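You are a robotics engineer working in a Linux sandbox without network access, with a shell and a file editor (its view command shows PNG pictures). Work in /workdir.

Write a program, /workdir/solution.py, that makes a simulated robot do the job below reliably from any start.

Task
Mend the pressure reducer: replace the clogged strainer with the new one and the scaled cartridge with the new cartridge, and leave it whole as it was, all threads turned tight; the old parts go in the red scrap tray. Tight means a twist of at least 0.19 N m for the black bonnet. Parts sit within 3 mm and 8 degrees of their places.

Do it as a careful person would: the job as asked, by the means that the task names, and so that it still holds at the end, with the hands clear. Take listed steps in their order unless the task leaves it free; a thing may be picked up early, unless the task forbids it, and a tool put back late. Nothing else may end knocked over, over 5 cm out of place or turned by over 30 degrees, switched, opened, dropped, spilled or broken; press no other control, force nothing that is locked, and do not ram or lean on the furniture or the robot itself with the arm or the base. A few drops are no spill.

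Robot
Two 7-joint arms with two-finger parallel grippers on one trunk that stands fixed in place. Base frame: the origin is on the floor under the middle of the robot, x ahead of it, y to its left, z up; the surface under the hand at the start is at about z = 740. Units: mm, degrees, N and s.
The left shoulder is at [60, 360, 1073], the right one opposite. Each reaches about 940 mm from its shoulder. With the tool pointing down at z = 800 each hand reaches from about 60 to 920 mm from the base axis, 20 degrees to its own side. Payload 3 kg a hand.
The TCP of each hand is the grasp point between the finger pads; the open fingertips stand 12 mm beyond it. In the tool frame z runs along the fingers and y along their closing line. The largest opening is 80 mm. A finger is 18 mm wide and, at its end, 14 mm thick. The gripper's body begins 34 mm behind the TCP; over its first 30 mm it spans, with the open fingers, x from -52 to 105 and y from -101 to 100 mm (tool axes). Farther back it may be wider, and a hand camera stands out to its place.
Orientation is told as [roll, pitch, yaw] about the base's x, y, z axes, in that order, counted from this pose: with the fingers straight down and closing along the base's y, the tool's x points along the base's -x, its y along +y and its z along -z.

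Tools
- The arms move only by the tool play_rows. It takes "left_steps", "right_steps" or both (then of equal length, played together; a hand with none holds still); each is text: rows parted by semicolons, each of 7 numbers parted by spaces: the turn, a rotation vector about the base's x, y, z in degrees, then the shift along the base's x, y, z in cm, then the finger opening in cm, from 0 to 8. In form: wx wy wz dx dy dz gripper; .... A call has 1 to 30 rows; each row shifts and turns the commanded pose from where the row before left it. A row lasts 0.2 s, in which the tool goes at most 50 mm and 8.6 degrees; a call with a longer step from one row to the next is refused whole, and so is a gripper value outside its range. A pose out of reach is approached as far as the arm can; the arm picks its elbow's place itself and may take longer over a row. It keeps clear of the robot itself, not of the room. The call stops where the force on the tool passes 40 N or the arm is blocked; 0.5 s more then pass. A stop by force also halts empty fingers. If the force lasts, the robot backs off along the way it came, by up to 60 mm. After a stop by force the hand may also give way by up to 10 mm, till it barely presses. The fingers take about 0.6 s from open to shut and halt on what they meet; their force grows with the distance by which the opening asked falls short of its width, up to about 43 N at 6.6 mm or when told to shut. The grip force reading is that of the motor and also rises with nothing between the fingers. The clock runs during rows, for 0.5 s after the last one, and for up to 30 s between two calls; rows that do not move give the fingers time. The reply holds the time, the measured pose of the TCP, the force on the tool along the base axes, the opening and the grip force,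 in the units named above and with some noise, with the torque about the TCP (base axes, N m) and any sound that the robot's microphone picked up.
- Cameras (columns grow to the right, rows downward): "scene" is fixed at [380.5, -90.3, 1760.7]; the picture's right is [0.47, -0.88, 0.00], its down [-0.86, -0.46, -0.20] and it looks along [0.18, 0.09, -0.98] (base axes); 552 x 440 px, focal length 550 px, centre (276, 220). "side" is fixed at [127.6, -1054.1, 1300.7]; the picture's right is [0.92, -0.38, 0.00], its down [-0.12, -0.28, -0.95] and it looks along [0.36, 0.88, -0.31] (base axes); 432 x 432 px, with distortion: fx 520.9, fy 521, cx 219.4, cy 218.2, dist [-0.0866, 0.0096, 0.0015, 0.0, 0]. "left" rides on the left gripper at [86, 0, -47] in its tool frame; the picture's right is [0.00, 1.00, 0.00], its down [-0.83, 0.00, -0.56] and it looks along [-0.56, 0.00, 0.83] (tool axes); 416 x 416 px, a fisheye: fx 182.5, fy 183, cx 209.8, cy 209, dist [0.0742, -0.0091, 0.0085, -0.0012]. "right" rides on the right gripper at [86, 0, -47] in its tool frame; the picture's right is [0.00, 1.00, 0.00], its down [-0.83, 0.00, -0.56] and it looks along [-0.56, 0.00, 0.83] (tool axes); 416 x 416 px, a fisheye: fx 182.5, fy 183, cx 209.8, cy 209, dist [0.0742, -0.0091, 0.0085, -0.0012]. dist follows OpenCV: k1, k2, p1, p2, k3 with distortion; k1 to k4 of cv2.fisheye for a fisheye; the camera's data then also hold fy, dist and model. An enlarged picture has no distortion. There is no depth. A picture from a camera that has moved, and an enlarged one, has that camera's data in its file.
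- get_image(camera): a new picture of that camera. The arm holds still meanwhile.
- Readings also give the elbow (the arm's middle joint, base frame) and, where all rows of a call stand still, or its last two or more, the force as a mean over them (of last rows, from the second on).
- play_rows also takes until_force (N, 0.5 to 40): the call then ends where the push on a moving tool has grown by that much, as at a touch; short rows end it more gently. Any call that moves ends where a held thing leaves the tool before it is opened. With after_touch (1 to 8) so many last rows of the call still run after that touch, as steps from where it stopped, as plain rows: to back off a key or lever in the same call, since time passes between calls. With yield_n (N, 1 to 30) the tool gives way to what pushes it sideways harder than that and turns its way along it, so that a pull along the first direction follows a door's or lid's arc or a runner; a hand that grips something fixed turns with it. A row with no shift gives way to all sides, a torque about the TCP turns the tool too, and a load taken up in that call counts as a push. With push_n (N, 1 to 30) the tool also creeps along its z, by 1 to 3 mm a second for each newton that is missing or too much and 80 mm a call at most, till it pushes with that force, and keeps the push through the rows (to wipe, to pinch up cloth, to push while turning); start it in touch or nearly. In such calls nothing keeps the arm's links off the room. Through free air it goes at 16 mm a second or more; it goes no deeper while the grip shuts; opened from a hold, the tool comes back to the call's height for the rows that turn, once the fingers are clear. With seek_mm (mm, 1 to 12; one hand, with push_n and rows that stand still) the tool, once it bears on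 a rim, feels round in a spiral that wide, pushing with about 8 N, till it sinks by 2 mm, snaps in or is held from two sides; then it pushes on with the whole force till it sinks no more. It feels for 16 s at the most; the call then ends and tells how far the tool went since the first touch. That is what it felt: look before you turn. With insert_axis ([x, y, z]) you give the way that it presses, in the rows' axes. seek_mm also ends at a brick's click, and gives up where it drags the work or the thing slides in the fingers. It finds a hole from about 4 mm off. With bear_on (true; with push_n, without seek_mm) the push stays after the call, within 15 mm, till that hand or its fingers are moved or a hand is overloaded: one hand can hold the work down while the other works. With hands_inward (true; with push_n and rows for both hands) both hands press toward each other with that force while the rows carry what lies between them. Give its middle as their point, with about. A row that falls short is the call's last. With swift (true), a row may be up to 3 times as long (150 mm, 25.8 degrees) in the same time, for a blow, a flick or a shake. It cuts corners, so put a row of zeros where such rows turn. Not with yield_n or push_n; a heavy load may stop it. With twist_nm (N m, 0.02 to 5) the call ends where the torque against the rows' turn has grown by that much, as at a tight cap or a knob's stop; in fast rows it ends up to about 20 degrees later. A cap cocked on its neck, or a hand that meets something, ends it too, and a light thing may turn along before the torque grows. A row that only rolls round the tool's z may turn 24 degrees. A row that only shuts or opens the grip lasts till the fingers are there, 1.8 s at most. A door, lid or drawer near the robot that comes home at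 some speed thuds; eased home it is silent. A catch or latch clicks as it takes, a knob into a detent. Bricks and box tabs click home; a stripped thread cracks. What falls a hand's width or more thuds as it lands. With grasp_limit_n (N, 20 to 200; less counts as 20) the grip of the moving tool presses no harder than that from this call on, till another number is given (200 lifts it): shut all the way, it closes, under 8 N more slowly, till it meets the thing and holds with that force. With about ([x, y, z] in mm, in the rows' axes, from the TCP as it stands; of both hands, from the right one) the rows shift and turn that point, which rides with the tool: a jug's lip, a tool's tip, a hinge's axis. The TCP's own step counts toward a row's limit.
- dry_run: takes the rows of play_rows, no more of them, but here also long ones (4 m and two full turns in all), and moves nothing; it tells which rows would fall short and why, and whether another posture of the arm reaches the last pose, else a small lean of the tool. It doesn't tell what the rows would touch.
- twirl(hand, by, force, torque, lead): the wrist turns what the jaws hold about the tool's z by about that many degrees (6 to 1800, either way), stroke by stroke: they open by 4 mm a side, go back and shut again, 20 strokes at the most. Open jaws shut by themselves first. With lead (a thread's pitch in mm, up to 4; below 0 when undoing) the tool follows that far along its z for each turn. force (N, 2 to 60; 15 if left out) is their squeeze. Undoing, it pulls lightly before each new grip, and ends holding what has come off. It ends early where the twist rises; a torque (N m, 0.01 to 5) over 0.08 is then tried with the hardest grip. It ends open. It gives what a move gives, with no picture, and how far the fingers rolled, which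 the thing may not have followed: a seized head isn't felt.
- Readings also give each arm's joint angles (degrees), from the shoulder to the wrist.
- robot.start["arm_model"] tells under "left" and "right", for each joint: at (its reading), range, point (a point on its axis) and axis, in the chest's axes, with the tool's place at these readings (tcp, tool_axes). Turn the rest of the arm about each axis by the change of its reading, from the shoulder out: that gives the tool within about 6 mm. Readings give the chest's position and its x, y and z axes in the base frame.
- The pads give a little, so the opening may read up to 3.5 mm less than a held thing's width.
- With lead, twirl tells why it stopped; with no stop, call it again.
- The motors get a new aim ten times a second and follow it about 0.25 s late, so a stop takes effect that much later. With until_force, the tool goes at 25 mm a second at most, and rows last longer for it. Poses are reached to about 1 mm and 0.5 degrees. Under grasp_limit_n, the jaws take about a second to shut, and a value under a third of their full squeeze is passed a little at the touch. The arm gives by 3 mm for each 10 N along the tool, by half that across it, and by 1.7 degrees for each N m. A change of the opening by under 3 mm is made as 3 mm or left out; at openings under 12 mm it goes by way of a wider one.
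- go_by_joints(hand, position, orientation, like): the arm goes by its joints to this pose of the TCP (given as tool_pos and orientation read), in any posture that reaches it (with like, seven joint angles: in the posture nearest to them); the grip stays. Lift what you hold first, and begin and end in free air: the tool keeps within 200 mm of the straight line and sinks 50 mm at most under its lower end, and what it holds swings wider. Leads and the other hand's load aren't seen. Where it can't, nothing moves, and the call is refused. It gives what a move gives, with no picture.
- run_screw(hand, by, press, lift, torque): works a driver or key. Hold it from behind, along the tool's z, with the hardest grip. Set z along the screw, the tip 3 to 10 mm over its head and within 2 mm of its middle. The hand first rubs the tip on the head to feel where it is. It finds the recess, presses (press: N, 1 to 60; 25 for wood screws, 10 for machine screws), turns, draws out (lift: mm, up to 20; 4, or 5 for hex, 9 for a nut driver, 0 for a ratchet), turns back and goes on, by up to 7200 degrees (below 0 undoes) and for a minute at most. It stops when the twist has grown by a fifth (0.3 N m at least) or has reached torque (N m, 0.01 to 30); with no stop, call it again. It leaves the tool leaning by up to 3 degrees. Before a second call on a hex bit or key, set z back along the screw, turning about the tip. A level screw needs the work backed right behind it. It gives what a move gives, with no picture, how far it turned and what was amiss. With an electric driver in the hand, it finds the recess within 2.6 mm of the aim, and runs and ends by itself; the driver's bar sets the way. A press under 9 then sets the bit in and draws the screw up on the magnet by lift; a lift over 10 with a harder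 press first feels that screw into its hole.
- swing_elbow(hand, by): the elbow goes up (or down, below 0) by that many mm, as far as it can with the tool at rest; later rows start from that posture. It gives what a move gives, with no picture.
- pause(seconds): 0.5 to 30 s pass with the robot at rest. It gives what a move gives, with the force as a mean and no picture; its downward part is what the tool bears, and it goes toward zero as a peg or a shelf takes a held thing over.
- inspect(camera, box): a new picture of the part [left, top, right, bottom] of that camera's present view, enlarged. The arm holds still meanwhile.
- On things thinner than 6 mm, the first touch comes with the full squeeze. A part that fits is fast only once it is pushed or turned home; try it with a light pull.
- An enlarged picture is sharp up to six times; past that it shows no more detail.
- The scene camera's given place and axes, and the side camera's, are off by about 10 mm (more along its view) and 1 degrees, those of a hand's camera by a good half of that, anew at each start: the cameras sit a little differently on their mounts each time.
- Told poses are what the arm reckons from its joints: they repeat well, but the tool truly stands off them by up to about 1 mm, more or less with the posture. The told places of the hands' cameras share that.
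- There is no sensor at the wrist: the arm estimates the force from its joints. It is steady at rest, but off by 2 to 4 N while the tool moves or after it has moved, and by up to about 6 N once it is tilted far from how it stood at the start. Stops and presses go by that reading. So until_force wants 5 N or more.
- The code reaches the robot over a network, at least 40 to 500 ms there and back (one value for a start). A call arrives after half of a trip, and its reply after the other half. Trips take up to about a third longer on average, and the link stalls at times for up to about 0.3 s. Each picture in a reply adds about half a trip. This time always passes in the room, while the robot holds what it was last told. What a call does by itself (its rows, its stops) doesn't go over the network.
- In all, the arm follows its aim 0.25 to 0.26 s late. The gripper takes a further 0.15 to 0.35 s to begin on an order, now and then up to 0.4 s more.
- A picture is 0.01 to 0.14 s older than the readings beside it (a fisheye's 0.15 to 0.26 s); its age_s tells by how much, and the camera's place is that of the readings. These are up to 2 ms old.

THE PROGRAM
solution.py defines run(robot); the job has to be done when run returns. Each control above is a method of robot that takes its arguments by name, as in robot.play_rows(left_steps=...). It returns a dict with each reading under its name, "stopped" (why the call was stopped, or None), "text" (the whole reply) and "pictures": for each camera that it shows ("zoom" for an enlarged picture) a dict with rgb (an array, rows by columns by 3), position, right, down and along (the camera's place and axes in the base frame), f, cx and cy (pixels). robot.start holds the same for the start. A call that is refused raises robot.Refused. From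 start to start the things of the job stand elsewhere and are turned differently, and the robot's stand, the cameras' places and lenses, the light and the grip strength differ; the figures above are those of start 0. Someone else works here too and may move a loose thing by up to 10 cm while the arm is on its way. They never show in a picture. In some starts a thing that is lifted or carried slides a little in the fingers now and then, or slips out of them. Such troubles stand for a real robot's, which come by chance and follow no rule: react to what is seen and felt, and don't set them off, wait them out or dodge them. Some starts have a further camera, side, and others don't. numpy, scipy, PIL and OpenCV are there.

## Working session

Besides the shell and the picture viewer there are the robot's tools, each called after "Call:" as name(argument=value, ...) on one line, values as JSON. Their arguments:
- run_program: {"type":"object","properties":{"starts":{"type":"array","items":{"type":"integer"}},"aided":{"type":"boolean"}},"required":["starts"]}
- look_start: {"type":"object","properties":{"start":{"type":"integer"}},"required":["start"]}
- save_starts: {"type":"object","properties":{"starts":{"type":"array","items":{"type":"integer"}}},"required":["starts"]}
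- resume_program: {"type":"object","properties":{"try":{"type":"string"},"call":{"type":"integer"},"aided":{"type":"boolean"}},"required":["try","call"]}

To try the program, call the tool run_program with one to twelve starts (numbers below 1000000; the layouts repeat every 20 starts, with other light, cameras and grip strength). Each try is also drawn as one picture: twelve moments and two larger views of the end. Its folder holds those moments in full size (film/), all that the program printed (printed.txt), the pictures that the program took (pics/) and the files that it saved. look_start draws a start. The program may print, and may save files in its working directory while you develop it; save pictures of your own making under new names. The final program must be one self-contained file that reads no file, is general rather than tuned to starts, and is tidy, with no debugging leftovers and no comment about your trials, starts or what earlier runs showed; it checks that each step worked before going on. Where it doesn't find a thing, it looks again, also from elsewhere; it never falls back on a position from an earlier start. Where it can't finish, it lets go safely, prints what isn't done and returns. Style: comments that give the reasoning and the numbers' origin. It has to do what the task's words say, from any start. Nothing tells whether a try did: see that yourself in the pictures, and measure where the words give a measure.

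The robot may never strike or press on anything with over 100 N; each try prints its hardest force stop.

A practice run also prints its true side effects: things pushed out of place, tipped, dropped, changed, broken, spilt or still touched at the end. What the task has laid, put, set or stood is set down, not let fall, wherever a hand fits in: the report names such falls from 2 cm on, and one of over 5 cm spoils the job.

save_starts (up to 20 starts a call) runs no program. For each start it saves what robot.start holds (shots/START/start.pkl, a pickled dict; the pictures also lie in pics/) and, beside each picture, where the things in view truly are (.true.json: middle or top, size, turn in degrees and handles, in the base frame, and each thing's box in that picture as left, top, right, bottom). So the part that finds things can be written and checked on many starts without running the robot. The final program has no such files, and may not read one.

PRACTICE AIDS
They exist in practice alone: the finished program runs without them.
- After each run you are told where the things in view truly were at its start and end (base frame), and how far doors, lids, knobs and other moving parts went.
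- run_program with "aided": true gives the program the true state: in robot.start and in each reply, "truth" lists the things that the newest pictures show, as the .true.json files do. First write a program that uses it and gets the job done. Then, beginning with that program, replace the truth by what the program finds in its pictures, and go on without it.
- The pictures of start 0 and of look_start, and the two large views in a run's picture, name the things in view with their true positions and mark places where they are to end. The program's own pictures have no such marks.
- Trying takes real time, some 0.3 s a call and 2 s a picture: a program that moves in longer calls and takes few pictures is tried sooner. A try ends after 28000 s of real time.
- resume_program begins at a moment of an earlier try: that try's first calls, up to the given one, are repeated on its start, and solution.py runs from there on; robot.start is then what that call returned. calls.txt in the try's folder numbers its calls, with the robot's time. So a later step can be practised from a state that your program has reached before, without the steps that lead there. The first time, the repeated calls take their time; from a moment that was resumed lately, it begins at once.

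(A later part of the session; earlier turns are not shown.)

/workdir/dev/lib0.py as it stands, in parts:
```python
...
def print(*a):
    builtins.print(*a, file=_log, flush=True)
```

```bash
cd /workdir; for d in runs/013_start*; do echo == $d; grep -A60 -m1 "^screw" $d/log.txt | grep -E "screw t|tight t|yaw|lag|>>|placed" | awk '{printf "%s | ", $0} END {print ""}' | sed -E 's/F \[[^]]*\]//g; s/ +/ /g' | sed -E 's/t [0-9.]+ \[[0-9. -]+ ([0-9.]+) ?\]/z\1/g' | cut -c1-1500; done | head -40
```

```text
== runs/013_start0

== runs/013_start1
screw z885. [0.2, -0.2, -49.8] T [0.09 0. 0.13] gap 35.8 23.8 | lag 0.2 | screw z884.1 [0.2, -0.3, -49.6] T [0.05 0.31 0.13] gap 35.8 23.3 | lag 0.4 | screw z883.4 [0.1, -0.3, -49.7] T [0.05 0.14 0.1 ] gap 35.8 23.9 | lag 0.3 | screw z882.3 [0.0, -0.5, -49.6] T [-0.03 -0.05 0.1 ] gap 35.8 23.8 | lag 0.4 | screw z881.1 [0.3, -0.4, -49.8] T [-0.11 0.26 0.13] gap 35.8 23.0 | lag 0.2 | screw z880.3 [0.2, -0.4, -49.8] T [0.14 0.18 0.32] gap 35.5 23.9 | lag 0.2 | yaw 135.0 | >> 382.5 [486.6 -35.4 879. ] 34.9 ['stopped in row 15 (right hand): the torque grew by the amount asked; the commanded pose is now the measured one'] | screw z879. [0.0, -0.4, -39.1] T [-0.11 0.23 0.14] gap 34.9 21.2 | lag -0.0 | yaw -39.0 | tight z879.3 [0.3, 0.1, 54.9] T [-0.02 -0.06 0.38] gap 35.8 26.5 | lag 0.9 | tight z879.4 [0.0, 0.1, 48.9] T [0.06 0.15 0.38] gap 35.5 21.4 | lag 0.9 | yaw -45.0 | tight z879.5 [0.0, 0.2, 43.4] T [0.03 0.35 0.73] gap 35.2 23.2 | lag 1.4 | tight z879.5 [0.0, 0.0, 37.1] T [-0.12 0.17 0.68] gap 35.8 26.7 | lag 1.1 | yaw -45.0 | tight z879.5 [0.0, 0.1, 30.9] T [0.07 0.09 0.58] gap 36.2 23.6 | lag 0.9 | tight z879.6 [0.0, 0.1, 24.8] T [0. 0.18 0.55] gap 36.2 23.4 | lag 0.8 | yaw -45.0 | tight z879.6 [0.0, 0.1, 18.1] T [0. 0.14 0.33] gap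 35.5 21.3 | lag 0.1 | tight z879.6 [0.0, 0.0, 13.1] T [ 0.03 -0.06 0.74] gap 35.2 23.6 | lag 1.1 | yaw -45.0 | tight z879.6 [0.0, -0.1, 7.2] T [0.19 0. 0.65] gap 35.8 26.3 | lag 1.2 | tight z879.5 [0.0, -0.2, 0.9] T [0.15 0.18 0.57] gap 36.2 23.4
== runs/013_start10

== runs/013_start11
screw z884.7 [0.0, 0.1, -50.4] T [0.27 0.23 0.06] gap 35.6 23.9 | lag -0.4 | screw z883.6 [-0.1, -0.1, -50.0] T [-0.02 0.31 0.04] gap 35.5 24.3 | lag 0.0 | screw z882.9 [-0.2, -0.1, -50.3] T [-0.02 0.16 0.02] gap 35.5 26.9 | lag -0.3 | screw z882.1 [-0.1, 0.1, -50.0] T [0.17 0.26 0.01] gap 35.4 24.2 | lag 0.0 | screw z881.2 [0.0, -0.1, -50.6] T [ 0.11 0.18 -0.08] gap 35.4 24.3 | lag -0.6 | screw z880. [0.0, 0.1, -50.2] T [0.04 0.18 0.18] gap 35.3 23.0 | lag -0.2 | yaw 132.0 | >> 377.8 [534.8 -84.7 879.5] 35.0 ['stopped in row 15 (right hand): the torque grew by the amount asked; the commanded pose is now the measured one'] | screw z879.5 [0.1, -0.1, -40.6] T [ 0.01 0.1 -0.02] gap 35.0 23.0 | lag -0.0 | yaw -41.0 | tight z879.7 [0.0, -0.1, 54.8] T [-0.13 0.29 0.19] gap 35.8 22.7 | lag 0.8 | tight z879.8 [-0.1, -0.1, 48.5] T [0.04 0.36 0.12] gap 35.0 23.4 | lag 0.5 | yaw -42.0 | tight z879.8 [0.0, -0.1, 43.4] T [-0.13 0.17 0.61] gap 35.2 23.5 | lag 1.4 | tight z879.9 [0.0, 0.0, 37.0] T [0.01 0.12 0.63] gap 35.9 26.7 | lag 1.0 | yaw -45.0 | tight z879.9 [0.0, -0.1, 30.8] T [0.09 0.05 0.34] gap 36.2 24.7 | lag 0.8 | tight z880. [0.0, -0.1, 24.7] T [-0.13 0.09 0.35] gap 36.1 24.0 | lag 0.7 | yaw -45.0 | tight z879.9 [0.0, 0.0, 18.3] T [-0.07 0.1 0.14] gap 35.5 21.5 | lag 0.3 | tight z880. [-0.1, 0.1, 13.2] T [-0.16 0.3 0.48] gap 35.2 24.1 | lag 1.2 | yaw -45.0 | tight z880.2 [0.0, 0.1, 7.3] T [-0.14 0.17 0.56] gap 35.9 26.9 | lag 1.3 | tight z880.1 [0.0, -0.1, 0.9] T [-0.07 0.27 0
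== runs/013_start13
screw z885.1 [-0.2, -0.3, -50.2] T [-0.09 0.18 0.11] gap 35.8 23.3 | lag -0.2 | screw z883.9 [-0.2, -0.4, -50.2] T [-0.1 0.07 0.31] gap 35.8 23.5 | lag -0.2 | screw z883.1 [-0.2, -0.3, -50.2] T [0.18 0.07 0.28] gap 35.8 23.7 | lag -0.2 | screw z882.5 [-0.2, -0.3, -50.0] T [ 0.34 -0.05 0.19] gap 35.8 23.1 | lag 0.0 | screw z881.2 [-0.2, -0.3, -50.1] T [ 0.17 0. -0.04] gap 35.8 23.5 | lag -0.1 | screw z880.4 [-0.2, -0.3, -50.1] T [0.13 0.01 0.04] gap 35.7 23.3 | lag -0.1 | yaw 154.0 | >> 401.7 [534.8 -85.6 879. ] 35.0 ['stopped in row 15 (right hand): the torque grew by the amount asked; the commanded pose is now the measured one'] | screw z879. [-0.1, -0.3, -49.7] T [0.1 0.22 0.24] gap 35.0 21.2 | lag -0.0 | yaw -20.0 | tight z879.2 [-0.1, 0.0, 54.6] T [0.07 0.03 0.37] gap 36.0 23.8 | lag 0.6 | tight z879.2 [0.0, 0.0, 48.6] T [0.23 0.08 0.51] gap 36.2 24.0 | lag 0.6 | yaw -29.0 | tight z879.3 [0.1, 0.0, 42.7] T [0.09 0.04 0.41] gap 36.2 23.6 | lag 0.7 | tight z879.5 [0.0, 0.1, 36.2] T [ 0. -0.02 0.08] gap 35.7 21.7 | lag 0.2 | yaw -29.0 | tight z879.5 [0.0, -0.1, 30.6] T [0.06 0.11 0.46] gap 35.0 23.1 | lag 0.6 | tight z879.6 [0.0, -0.2, 24.8] T [-0.01 0.03 0.56] gap 35.8 25.6 | lag 0.8 | yaw -29.0 | tight z879.5 [0.0, -0.3, 18.7] T [-0.09 -0.05 0.43] gap 36.2 24.2 | lag 0.7 | tight z879.5 [0.0, 0.1, 12.4] T [0.09 0.25 0.42] gap 36.2 23.9 | lag 0.4 | yaw -29.0 | tight z879.5 [0.0, 0.0, 6.3] T [0.02 0.2 0.3 ] gap 35.7 21.8 | lag 0.3 | tight z879.5 [0.0, -0.1, 0.6] T [0.08 0.04 
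== runs/013_start3

== runs/013_start4

== runs/013_start5
screw z885.4 [0.1, -0.4, -50.0] T [0.03 0.04 0.01] gap 36.0 25.9 | lag 0.0 | screw z885.3 [0.2, -0.2, -50.2] T [0.02 0.13 0.09] gap 36.0 25.9 | lag -0.2 | screw z883.8 [0.3, -0.4, -50.5] T [ 0.03 -0.07 0.05] gap 36.0 26.0 | lag -0.5 | screw z882.8 [0.1, -0.3, -50.1] T [0. 0.16 0.13] gap 36.0 26.5 | lag -0.1 | screw z881.9 [0.3, -0.4, -50.2] T [0. 0.01 0.13] gap 36.0 25.2 | lag -0.2 | screw z880.8 [0.2, -0.2, -50.3] T [0.11 0.02 0.17] gap 36.0 25.6 | lag -0.3 | yaw -178.0 | >> 450.6 [485.1 -34.5 879.7] 35.7 ['stopped in row 15 (right hand): the torque grew by the amount asked; the commanded pose is now the measured one'] | screw z879.7 [-0.1, -0.4, -42.9] T [ 0.01 0.24 -0.01] gap 35.7 25.1 | lag 0.0 | yaw 10.0 | tight z879.8 [0.0, 0.0, 54.8] T [0.06 0.13 0.55] gap 36.0 25.8 | lag 0.8 | tight z879.7 [0.0, 0.0, 49.3] T [0.1 0.19 0.54] gap 36.0 25.4 | lag 1.3 | yaw -1.0 | tight z879.9 [0.0, -0.1, 43.0] T [0.1 0.12 0.38] gap 36.0 26.3 | lag 1.0 | tight z879.9 [0.0, -0.2, 36.5] T [0.09 0.26 0.38] gap 35.7 25.5 | lag 0.5 | yaw 0.0 | tight z880. [0.0, -0.1, 30.3] T [0.03 0.14 0.33] gap 35.0 25.0 | lag 0.3 | tight z880.1 [0.0, -0.2, 25.5] T [0.14 0.2 0.7 ] gap 35.4 27.1 | lag 1.5 | yaw -1.0 | tight z880. [0.0, -0.1, 19.2] T [-0.01 0.2 0.58] gap 36.0 26.5 | lag 1.2 | tight z880.1 [0.1, -0.2, 12.8] T [0.03 0.19 0.52] gap 36.0 26.3 | lag 0.8 | yaw -1.0 | tight z880.1 [0.0, -0.2, 6.7] T [0.13 0.17 0.55] gap 36.0 25.3 | lag 0.7 | tight z880.1 [0.1, -0.3, 0.5] T [0.1 0.25 0.05] gap 35.0 25.
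== runs/013_start6
screw z884.8 [0.2, 0.0, -50.3] T [ 0.05 -0.42 -0.12] gap 35.8 31.9 | lag -0.3 | screw z884. [0.2, 0.1, -50.4] T [-0.07 -0.09 -0.04] gap 36.0 25.1 | lag -0.4 | screw z882.9 [0.0, 0.1, -50.3] T [ 0.15 -0.31 -0.19] gap 36.0 25.4 | lag -0.3 | >> 319.3 [585.5 15.4 882.1] 36.0 ['stopped in row 4 (right hand): the torque grew by the amount asked; the commanded pose is now the measured one'] | screw z882.1 [0.0, 0.0, 90.8] T [-0.01 -0.31 -0.36] gap 36.0 25.6 | lag -0.0 | tight z882. [0.1, -0.1, 53.9] T [-0.04 -0.17 -0.29] gap 35.8 25.7 | lag -0.1 | tight z881.9 [0.1, -0.2, 47.9] T [-0.26 -0.2 -0.17] gap 35.8 25.4 | lag -0.1 | yaw -20.0 | tight z881.9 [0.1, -0.2, 41.8] T [-0.09 -0.07 -0.18] gap 35.8 25.9 | lag -0.2 | tight z881.9 [0.1, -0.2, 35.6] T [-0.09 -0.1 -0.31] gap 35.8 25.5 | lag -0.4 | yaw -32.0 | tight z882.2 [0.1, -0.2, 29.9] T [-0.22 -0.26 -0.16] gap 35.8 25.1 | lag -0.1 | tight z882.1 [0.2, -0.2, 23.8] T [-0.06 -0.07 -0.31] gap 35.8 25.8 | lag -0.2 | yaw -44.0 | tight z882.1 [0.2, -0.2, 18.0] T [ 0. 0. -0.11] gap 35.8 25.5 | lag -0.0 | tight z882.1 [0.2, -0.2, 12.0] T [ 0.01 -0.23 -0.12] gap 35.8 25.3 | lag -0.0 | yaw -56.0 | tight z882. [0.2, -0.2, 5.8] T [-0.06 -0.32 -0.04] gap 35.8 25.1 | lag -0.2 | tight z882. [0.2, -0.3, 0.0] T [-0.16 -0.07 -0.2 ] gap 35.8 25.2 | lag -0.0 | yaw -67.0 | placed bonnet [585.0, 15.0, 861.0] 0 | {'name': 'black bonnet', 'centre': [585.0, 15.0, 861.0], 'size': [49.0, 49.0, 102.0], 'yaw': -68.0, 'tilt': 0, 'foot_top_z': [810.0, 912.0]} | 
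== runs/013_start7
screw z885.2 [-0.2, -0.1, -50.1] T [0.28 0.07 0.08] gap 36.0 23.6 | lag -0.1 | screw z884.1 [-0.2, -0.1, -50.0] T [0.14 0.07 0.02] gap 36.0 23.6 | lag 0.0 | screw z883.3 [-0.2, 0.0, -49.9] T [0.14 0.07 0.09] gap 36.0 23.3 | lag 0.1 | screw z882.4 [0.0, 0.0, -50.3] T [ 0.17 0.13 -0.02] gap 36.0 23.0 | lag -0.3 | screw z881.1 [-0.2, -0.1, -50.1] T [0.06 0.03 0.07] gap 36.0 23.2 | lag -0.1 | screw z880.6 [-0.3, -0.2, -50.1] T [-0.01 0.15 0. ] gap 36.0 23.6 | lag -0.1 | yaw -29.0 | >> 375.3 [ 534.9 -135.7 879.6] 36.0 ['stopped in row 15 (right hand): the torque grew by the amount asked; the commanded pose is now the measured one'] | screw z879.6 [-0.1, -0.1, -47.1] T [ 0.22 -0.06 -0.32] gap 36.0 23.5 | lag -0.0 | yaw 154.0 | tight z879.4 [-0.1, 0.1, 55.5] T [0.17 0.09 0.43] gap 35.5 23.8 | lag 1.5 | tight z879.5 [0.0, 0.1, 49.7] T [0.2 0.05 0.49] gap 36.0 25.5 | lag 1.7 | yaw 149.0 | tight z879.6 [0.0, 0.1, 43.4] T [0.28 0.16 0.32] gap 36.2 22.9 | lag 1.4 | tight z879.7 [0.0, 0.1, 37.1] T [0.19 0.14 0.31] gap 36.0 21.7 | lag 1.1 | yaw 149.0 | tight z879.9 [0.0, 0.1, 30.8] T [0.03 0.12 0.12] gap 35.2 22.7 | lag 0.8 | tight z880. [0.0, 0.1, 25.7] T [0.11 0.1 0.63] gap 35.5 23.3 | lag 1.7 | yaw 149.0 | tight z880.1 [0.0, 0.0, 19.6] T [0.16 0.18 0.66] gap 36.0 26.1 | lag 1.6 | tight z880. [0.0, 0.0, 13.2] T [ 0.11 -0.12 0.55] gap 36.2 22.8 | lag 1.2 | yaw 149.0 | tight z880.1 [-0.1, -0.1, 7.3] T [0.23 0.13 0.22] gap 36.0 22.4 | lag 1.3 | tight z880.1 [0.0, -0.2, 0.9] T [0.2 0.15 0.22
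== runs/013_start8
screw z885.7 [-0.1, -0.2, -50.1] T [-0.07 -0.15 -0.02] gap 35.5 29.7 | lag -0.1 | screw z884.9 [0.2, 0.0, -50.4] T [ 0.06 0.05 -0.11] gap 35.5 30.2 | lag -0.4 | screw z883.2 [0.1, -0.1, -50.6] T [-0.04 -0.16 0.07] gap 35.1 30.4 | lag -0.6 | screw z882.2 [0.1, -0.3, -50.4] T [-0.13 0.04 -0.03] gap 35.1 29.9 | lag -0.4 | screw z881.4 [-0.1, -0.1, -50.8] T [-0.12 0.09 0.02] gap 35.1 29.8 | lag -0.8 | screw z880.4 [0.1, -0.3, -50.5] T [-0.33 -0.11 0.05] gap 35.1 30.1 | lag -0.5 | yaw -50.0 | >> 411.0 [534.4 -84.3 879.4] 35.1 ['stopped in row 15 (right hand): the torque grew by the amount asked; the commanded pose is now the measured one'] | screw z879.4 [0.0, -0.1, -40.5] T [-0.03 0.1 -0.18] gap 35.1 29.7 | lag 0.0 | yaw 139.0 | tight z879.3 [0.0, 0.1, 55.1] T [-0.19 -0.1 0.35] gap 36.3 30.1 | lag 1.1 | tight z879.4 [0.1, -0.1, 48.6] T [-0.08 -0.15 0.25] gap 35.5 29.8 | lag 0.6 | yaw 134.0 | tight z879.5 [0.0, -0.1, 43.5] T [-0.08 0.11 0.57] gap 35.1 30.2 | lag 1.5 | tight z879.6 [0.0, 0.0, 37.7] T [0. 0.06 0.57] gap 35.5 29.9 | lag 1.7 | yaw 134.0 | tight z879.8 [0.0, -0.2, 31.1] T [-0.22 -0.14 0.54] gap 36.3 29.9 | lag 1.1 | tight z879.9 [0.1, 0.0, 24.9] T [-0.21 -0.01 0.32] gap 36.3 30.0 | lag 0.9 | yaw 134.0 | tight z879.8 [0.0, -0.1, 18.6] T [-0.3 0.05 0.18] gap 35.5 30.1 | lag 0.6 | tight z879.9 [0.1, -0.2, 13.5] T [0.13 0.08 0.73] gap 35.1 29.6 | lag 1.5 | yaw 134.0 | tight z879.9 [0.1, 0.1, 7.4] T [-0.21 0.02 0.63] gap 35.9 30.1 | lag 1.4 | tight z879.9 [0.0, 0.1, 1.4] T 
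== runs/013_start9
screw z885.7 [0.0, 0.0, -50.0] T [ 0.08 -0.09 0.05] gap 35.6 29.8 | lag 0.0 | screw z885.2 [-0.1, -0.1, -49.9] T [ 0.08 -0.17 0.04] gap 35.6 30.2 | lag 0.1 | screw z884.1 [0.1, -0.2, -50.4] T [ 0.02 -0.06 -0.02] gap 35.6 30.3 | lag -0.4 | screw z882.6 [-0.2, -0.1, -50.3] T [-0.08 -0.15 -0.01] gap 35.3 30.2 | lag -0.3 | screw z882. [-0.1, 0.0, -50.3] T [-0.04 -0.03 0.04] gap 35.0 30.2 | lag -0.3 | screw z880.9 [-0.1, -0.1, -50.4] T [ 0.01 0.03 -0.02] gap 35.0 30.3 | lag -0.4 | yaw 130.0 | >> 377.9 [484.9 65.3 879.6] 35.0 ['stopped in row 15 (right hand): the torque grew by the amount asked; the commanded pose is now the measured one'] | screw z879.6 [0.0, -0.3, -38.1] T [-0.05 -0.05 -0.29] gap 35.0 29.3 | lag -0.0 | yaw -38.0 | tight z879.7 [0.0, 0.1, 55.0] T [-0.05 0.07 0.28] gap 35.8 30.2 | lag 1.0 | tight z879.7 [-0.1, 0.1, 48.5] T [-0.03 0.03 0.12] gap 35.6 28.4 | lag 0.5 | yaw -45.0 | tight z879.8 [0.0, 0.1, 43.7] T [-0.12 -0.12 0.62] gap 35.0 27.5 | lag 1.7 | tight z879.9 [0.1, 0.1, 37.5] T [-0.19 -0.11 0.63] gap 35.8 29.6 | lag 1.5 | yaw -45.0 | tight z879.9 [0.0, 0.0, 31.3] T [-0.04 0.03 0.53] gap 36.1 30.1 | lag 1.3 | tight z880. [0.0, 0.0, 25.2] T [ 0.02 -0.03 0.45] gap 36.1 29.9 | lag 1.2 | yaw -45.0 | tight z880. [0.0, 0.0, 18.8] T [-0.04 0.02 0.23] gap 35.6 29.1 | lag 0.8 | tight z880. [0.0, -0.1, 13.4] T [-0.01 0.03 0.61] gap 35.3 27.7 | lag 1.4 | yaw -45.0 | tight z880. [0.0, -0.2, 7.5] T [-0.06 0. 0.67] gap 35.8 29.3 | lag 1.5 | tight z879.9 [0.0, -0.1, 1.2] T 
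```

View /workdir/start0/pics/000_scene.png

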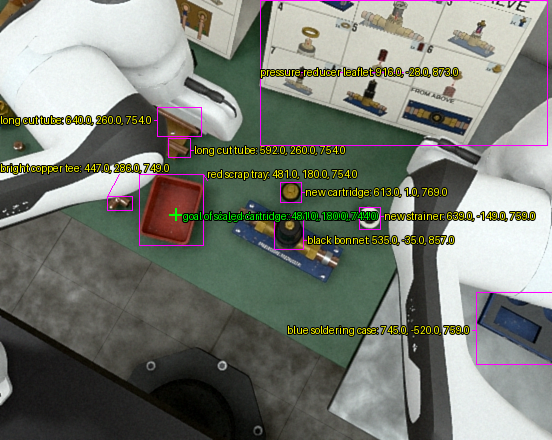

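```bash
cd /workdir; cat > dev/data.py <<'E'
import pickle, cv2, numpy as np, glob
def load(run):
    D = pickle.load(open(f'/workdir/runs/{run}/data.pkl','rb'))
    for d in D:
        d['pic']['rgb'] = cv2.imdecode(d['pic']['rgb'], 1)
    return D
def sheet(ims, out, cols=4, scale=1.0, labels=None):
    ims=[cv2.resize(i,None,fx=scale,fy=scale,interpolation=cv2.INTER_AREA if scale<1 else cv2.INTER_CUBIC) for i in ims]
    H=max(i.shape[0] for i in ims); W=max(i.shape[1] for i in ims)
    rows=(len(ims)+cols-1)//cols
    M=np.zeros((H*rows,W*cols,3),np.uint8)
    for k,i in enumerate(ims):
        if i.ndim==2: i=np.dstack([i]*3)
        i=np.ascontiguousarray(i)
        if labels: cv2.putText(i,str(labels[k]),(3,12),cv2.FONT_HERSHEY_SIMPLEX,0.4,(255,255,0),1,cv2.LINE_AA)
        M[(k//cols)*H:(k//cols)*H+i.shape[0],(k%cols)*W:(k%cols)*W+i.shape[1]]=i
    cv2.imwrite(out,M[:,:,::-1])
RUNS=['012_start12']+[f'013_start{k}' for k in (0,1,3,4,5,6,7,8,9,10,11,13)]
E
cd dev; python -c "
from data import *
ims=[];lab=[]
for r in RUNS[:12]:
    D=load(r)
    d=[d for d in D if d['tag']=='survey1'][0]; ims.append(d['pic']['rgb']); lab.append(r)
sheet(ims,'/tmp/a.png',4,1,lab)
D=load('013_start1')
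print([d['tag'] for d in D])
print({k:v for k,v in D[3]['pic'].items() if k!='rgb'})
print({k:v for k,v in D[2]['pic'].items() if k!='rgb'})
"
```

```text
['survey0', 'scene', 'survey1', 'survey1z', 'calib', 'calib', 'calib', 'calib', 'calib', 'calib', 'undo', 'undo', 'lifted bonnet', 'wide over bonnet', 'over bonnet', 'down bonnet', 'after bonnet', 'wide before spring', 'before spring', 'at spring', 'gripped spring', 'lifted spring', 'wide over spring', 'over spring', 'down spring', 'after spring', 'wide before ring', 'before ring', 'at ring', 'gripped ring', 'lifted ring', 'wide over ring', 'over ring', 'down ring', 'after ring', 'wide before oldc', 'before oldc', 'at oldc', 'gripped oldc', 'lifted oldc', 'tray', 'wide over oldc', 'over oldc', 'down oldc', 'after oldc', 'wide before olds', 'before olds', 'at olds', 'gripped olds', 'lifted olds', 'tray', 'wide over olds', 'over olds', 'down olds', 'after olds', 'body', 'wide before news', 'before news', 'at news', 'gripped news', 'lifted news', 'wide over news', 'over news', 'down news', 'after news', 'wide before newc', 'before newc', 'at newc', 'gripped newc', 'lifted newc', 'wide over newc', 'over newc', 'down newc', 'after newc', 'wide before ring', 'before ring', 'at ring', 'gripped ring', 'lifted ring', 'wide over ring', 'over ring', 'down ring', 'after ring', 'wide before spring', 'before spring', 'at spring', 'gripped spring', 'lifted spring', 'wide over spring', 'over spring', 'down spring', 'after spring', 'wide before bonnet', 'before bonnet', 'at bonnet', 'gripped bonnet', 'lifted bonnet', 'wide over bonnet', 'over bonnet', 'down bonnet', 'screw', 'screw', 'tight', 'tight', 'tight', 'tight', 'tight', 'after bonnet']
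{'position': array([ 486.8,  -35.4, 1083.8]), 'right': array([-1.e-03,  1.e+00,  9.e-04]), 'down': array([8.266e-01, 4.000e-04, 5.628e-01]), 'along': array([ 0.5628,  0.0012, -0.8266]), 'f': 224.7, 'cx': 209.8, 'cy': 372.6, 'age_s': 0.198}
{'position': array([ 486.8,  -35.4, 1083.8]), 'right': array([-1.e-03,  1.e+00,  9.e-04]), 'down': array([8.266e-01, 3.000e-04, 5.628e-01]), 'along': array([ 0.5628,  0.0013, -0.8266]), 'f': 182.5, 'cx': 209.8, 'cy': 209.0, 'fy': 183.0, 'dist': array([ 0.0742, -0.0091,  0.0085, -0.0012]), 'model': 'fisheye', 'age_s': 0.181}
```

View /tmp/a.png

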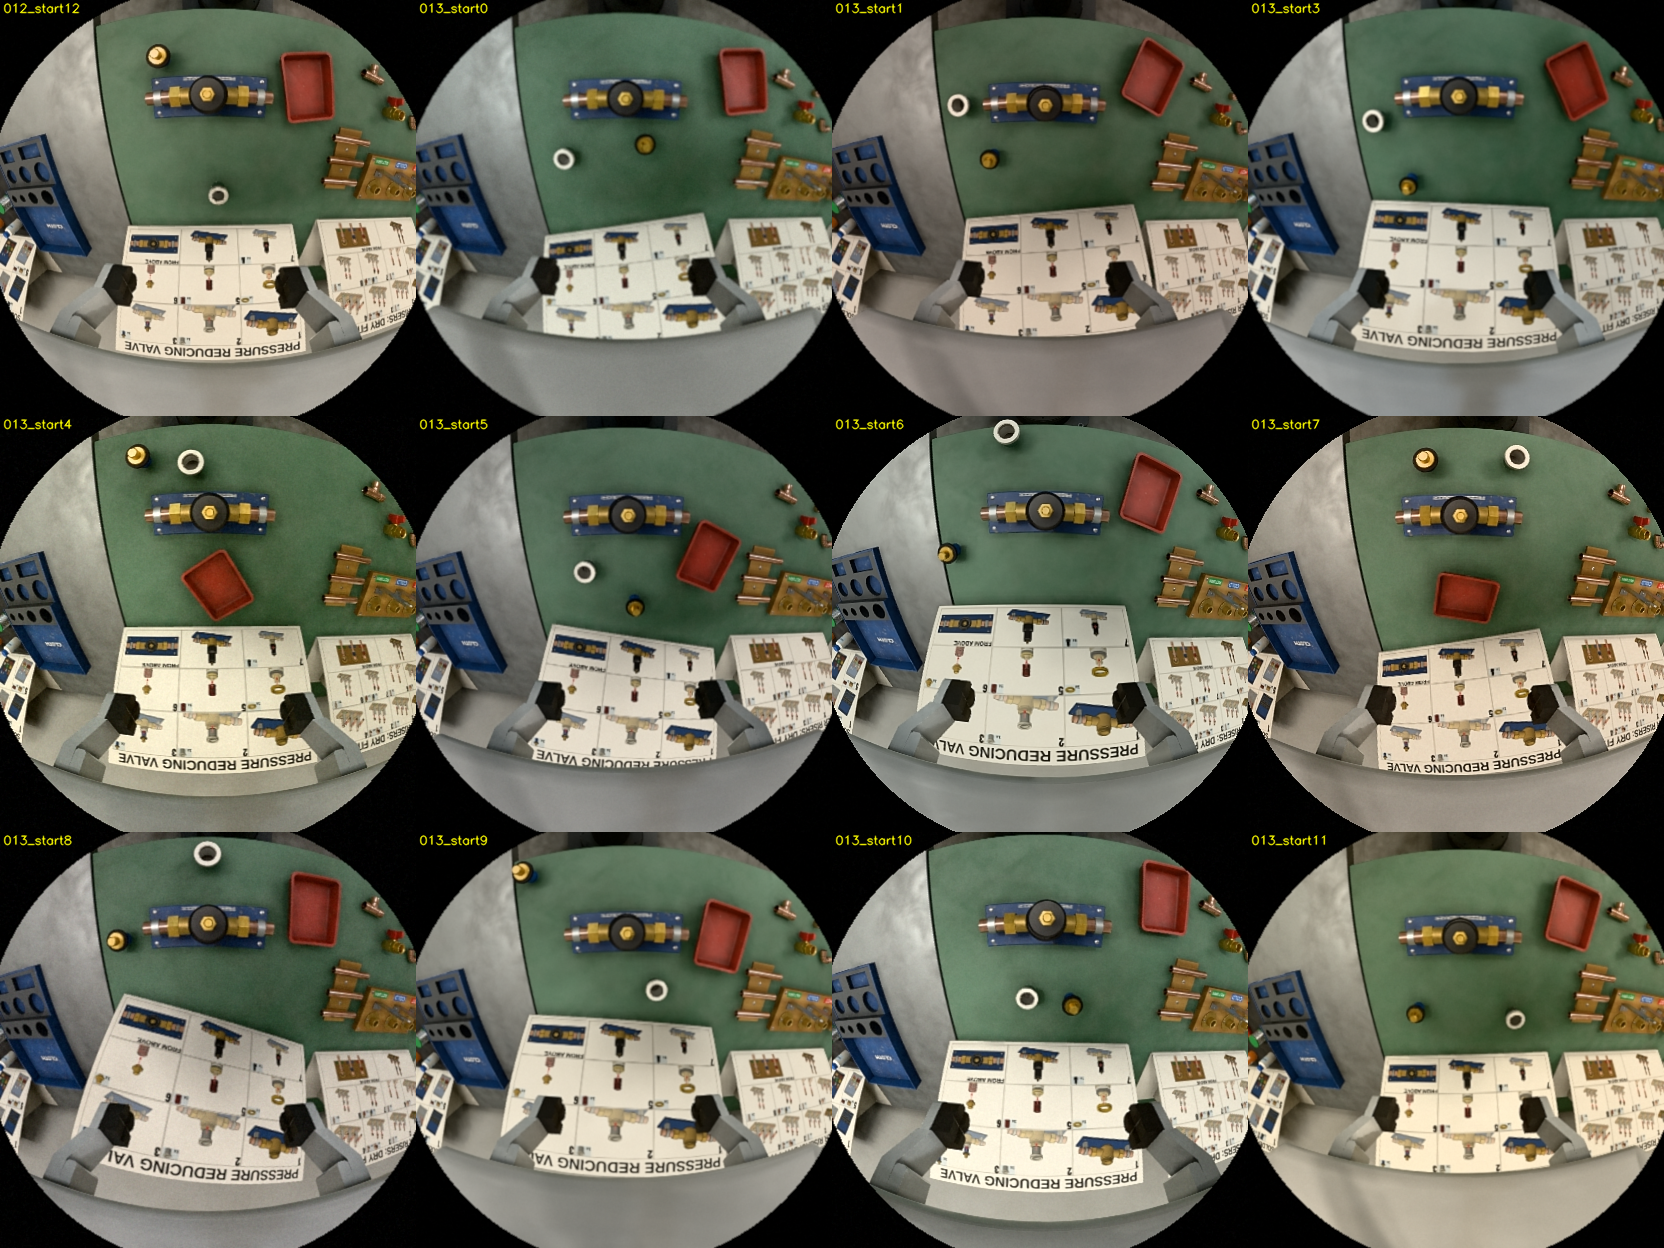

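```bash
cd /workdir/dev; python -c "
from data import *
D=load('013_start1')
S=[d for d in D if not d['tag'].startswith('wide') and d['tag'] not in('scene','survey0','survey1','tray','tight')]
print(len(S))
sheet([d['pic']['rgb'] for d in S[:40]],'/tmp/a.png',8,0.55,[d['tag'] for d in S[:40]])
sheet([d['pic']['rgb'] for d in S[40:]],'/tmp/b.png',8,0.55,[d['tag'] for d in S[40:]])
"
```

```text
79
```

View /tmp/a.png

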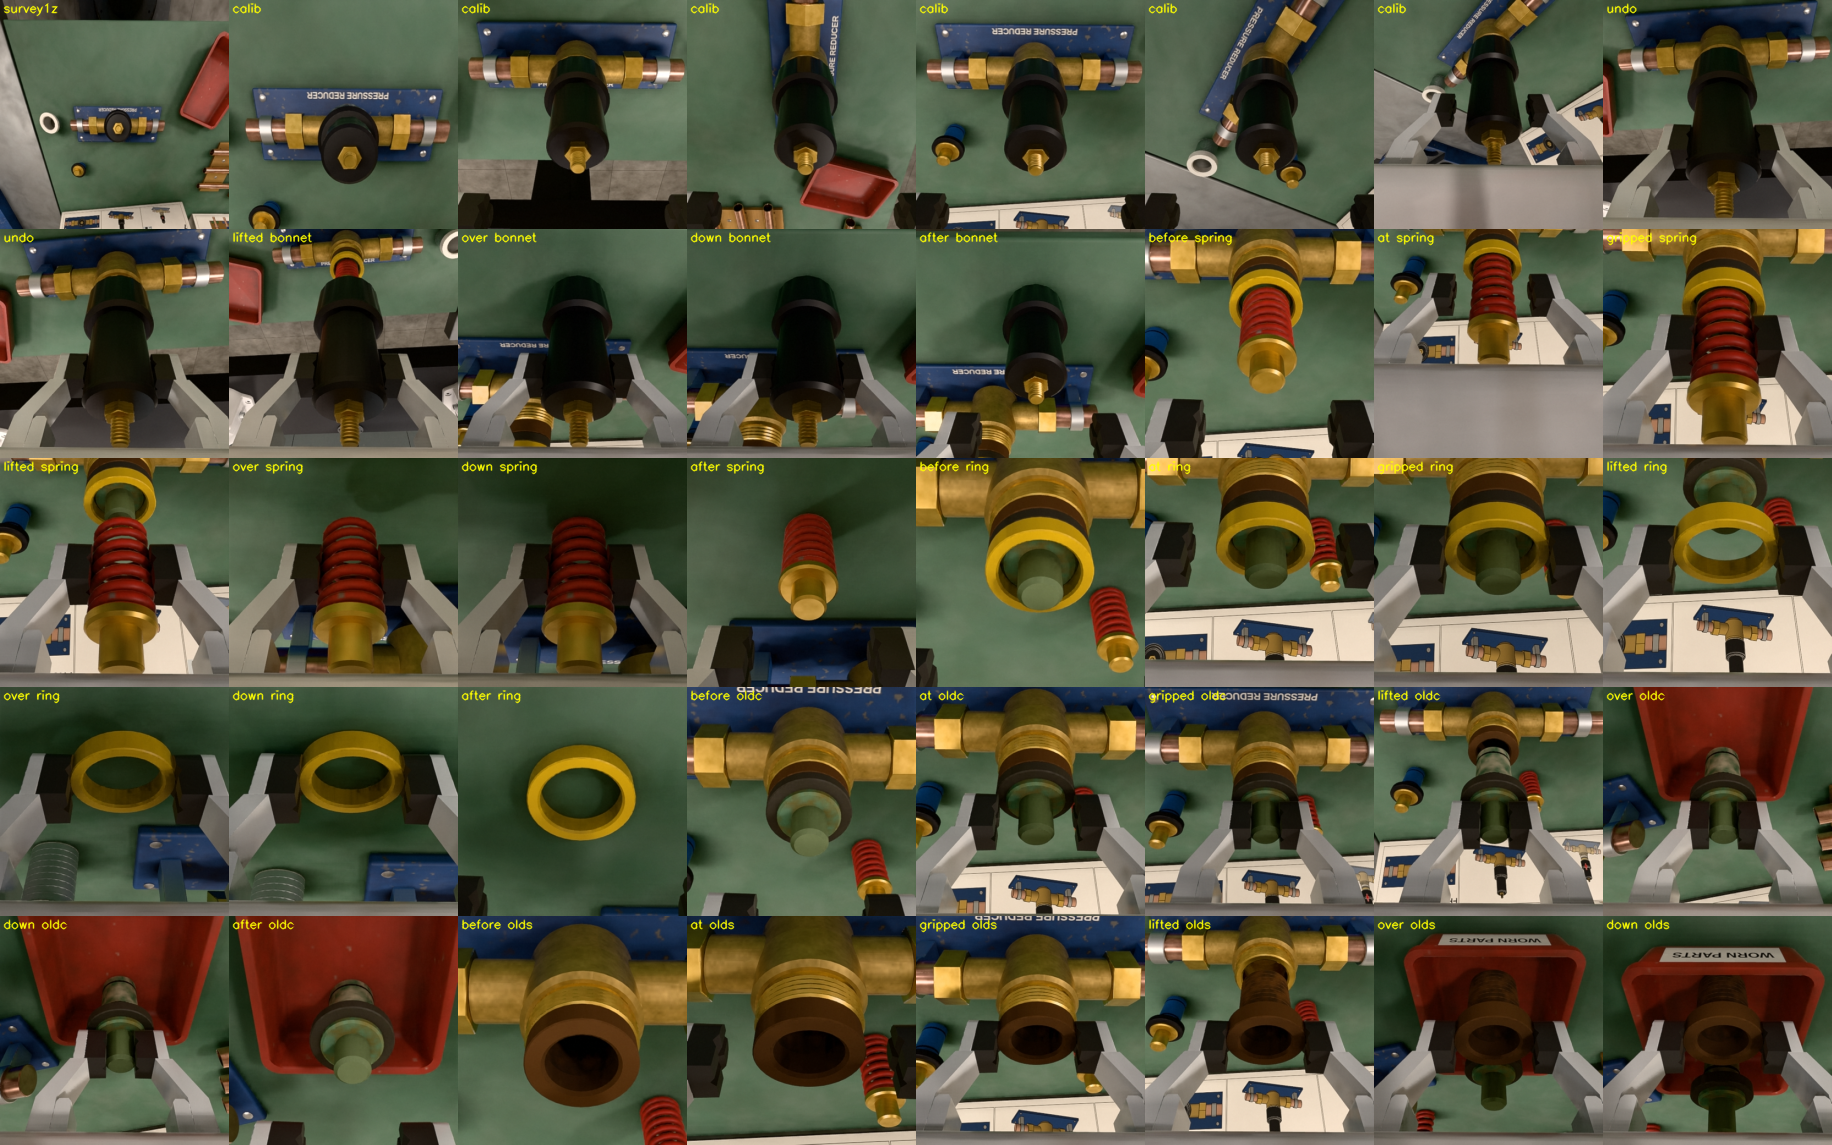

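View /tmp/b.png

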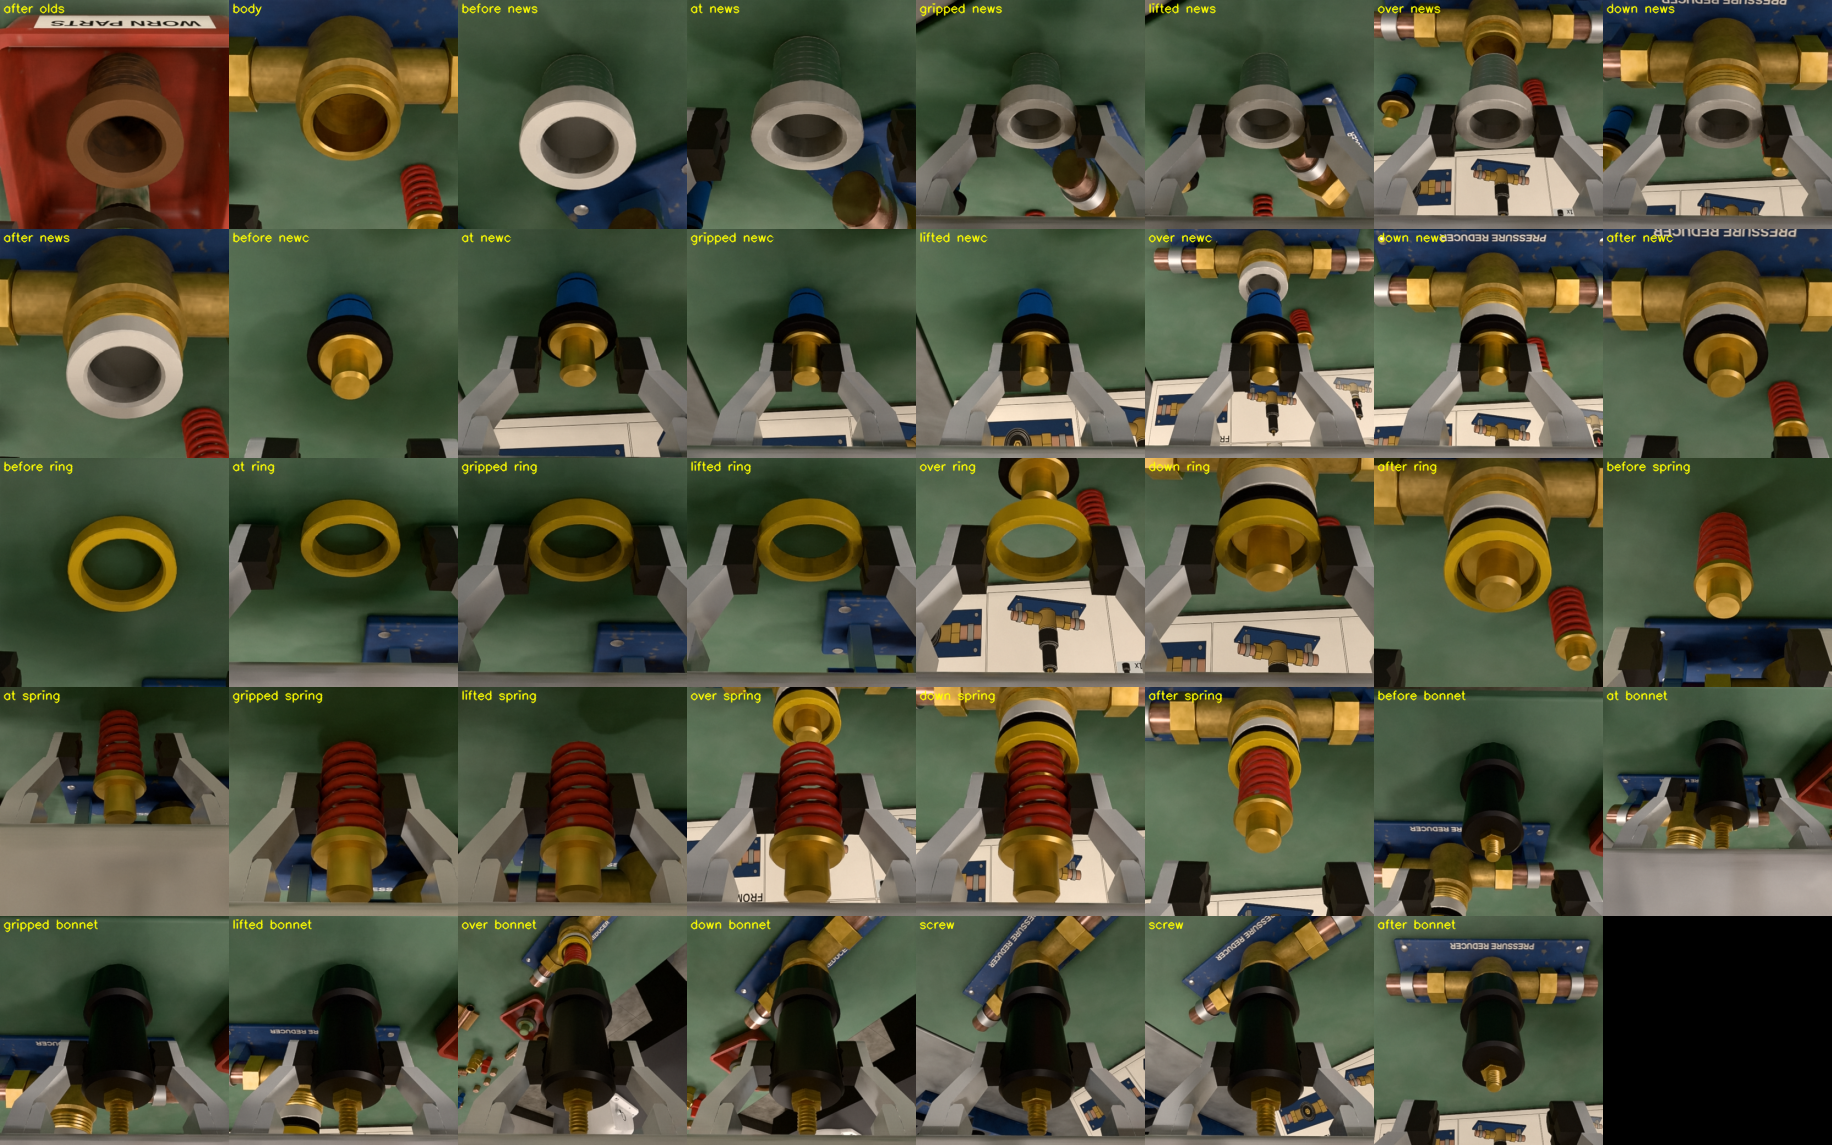

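```bash
cd /workdir/dev; python -c "
from data import *
D=load('013_start9')
def g(t,k=0): return [d for d in D if d['tag']==t][k]['pic']['rgb']
gam=lambda i:(255*(i/255.)**0.7).astype(np.uint8)
sheet([gam(x) for x in (g('calib',3),g('over bonnet'),g('after spring'),g('over spring'),g('before newc'),g('lifted newc'))],'/tmp/a.png',3,1.5)
sheet([gam(x) for x in (g('before news'),g('body'),g('after ring'),g('lifted oldc'),g('lifted olds'),g('over news'))],'/tmp/b.png',3,1.5)
"
```

```text
(no output)
```

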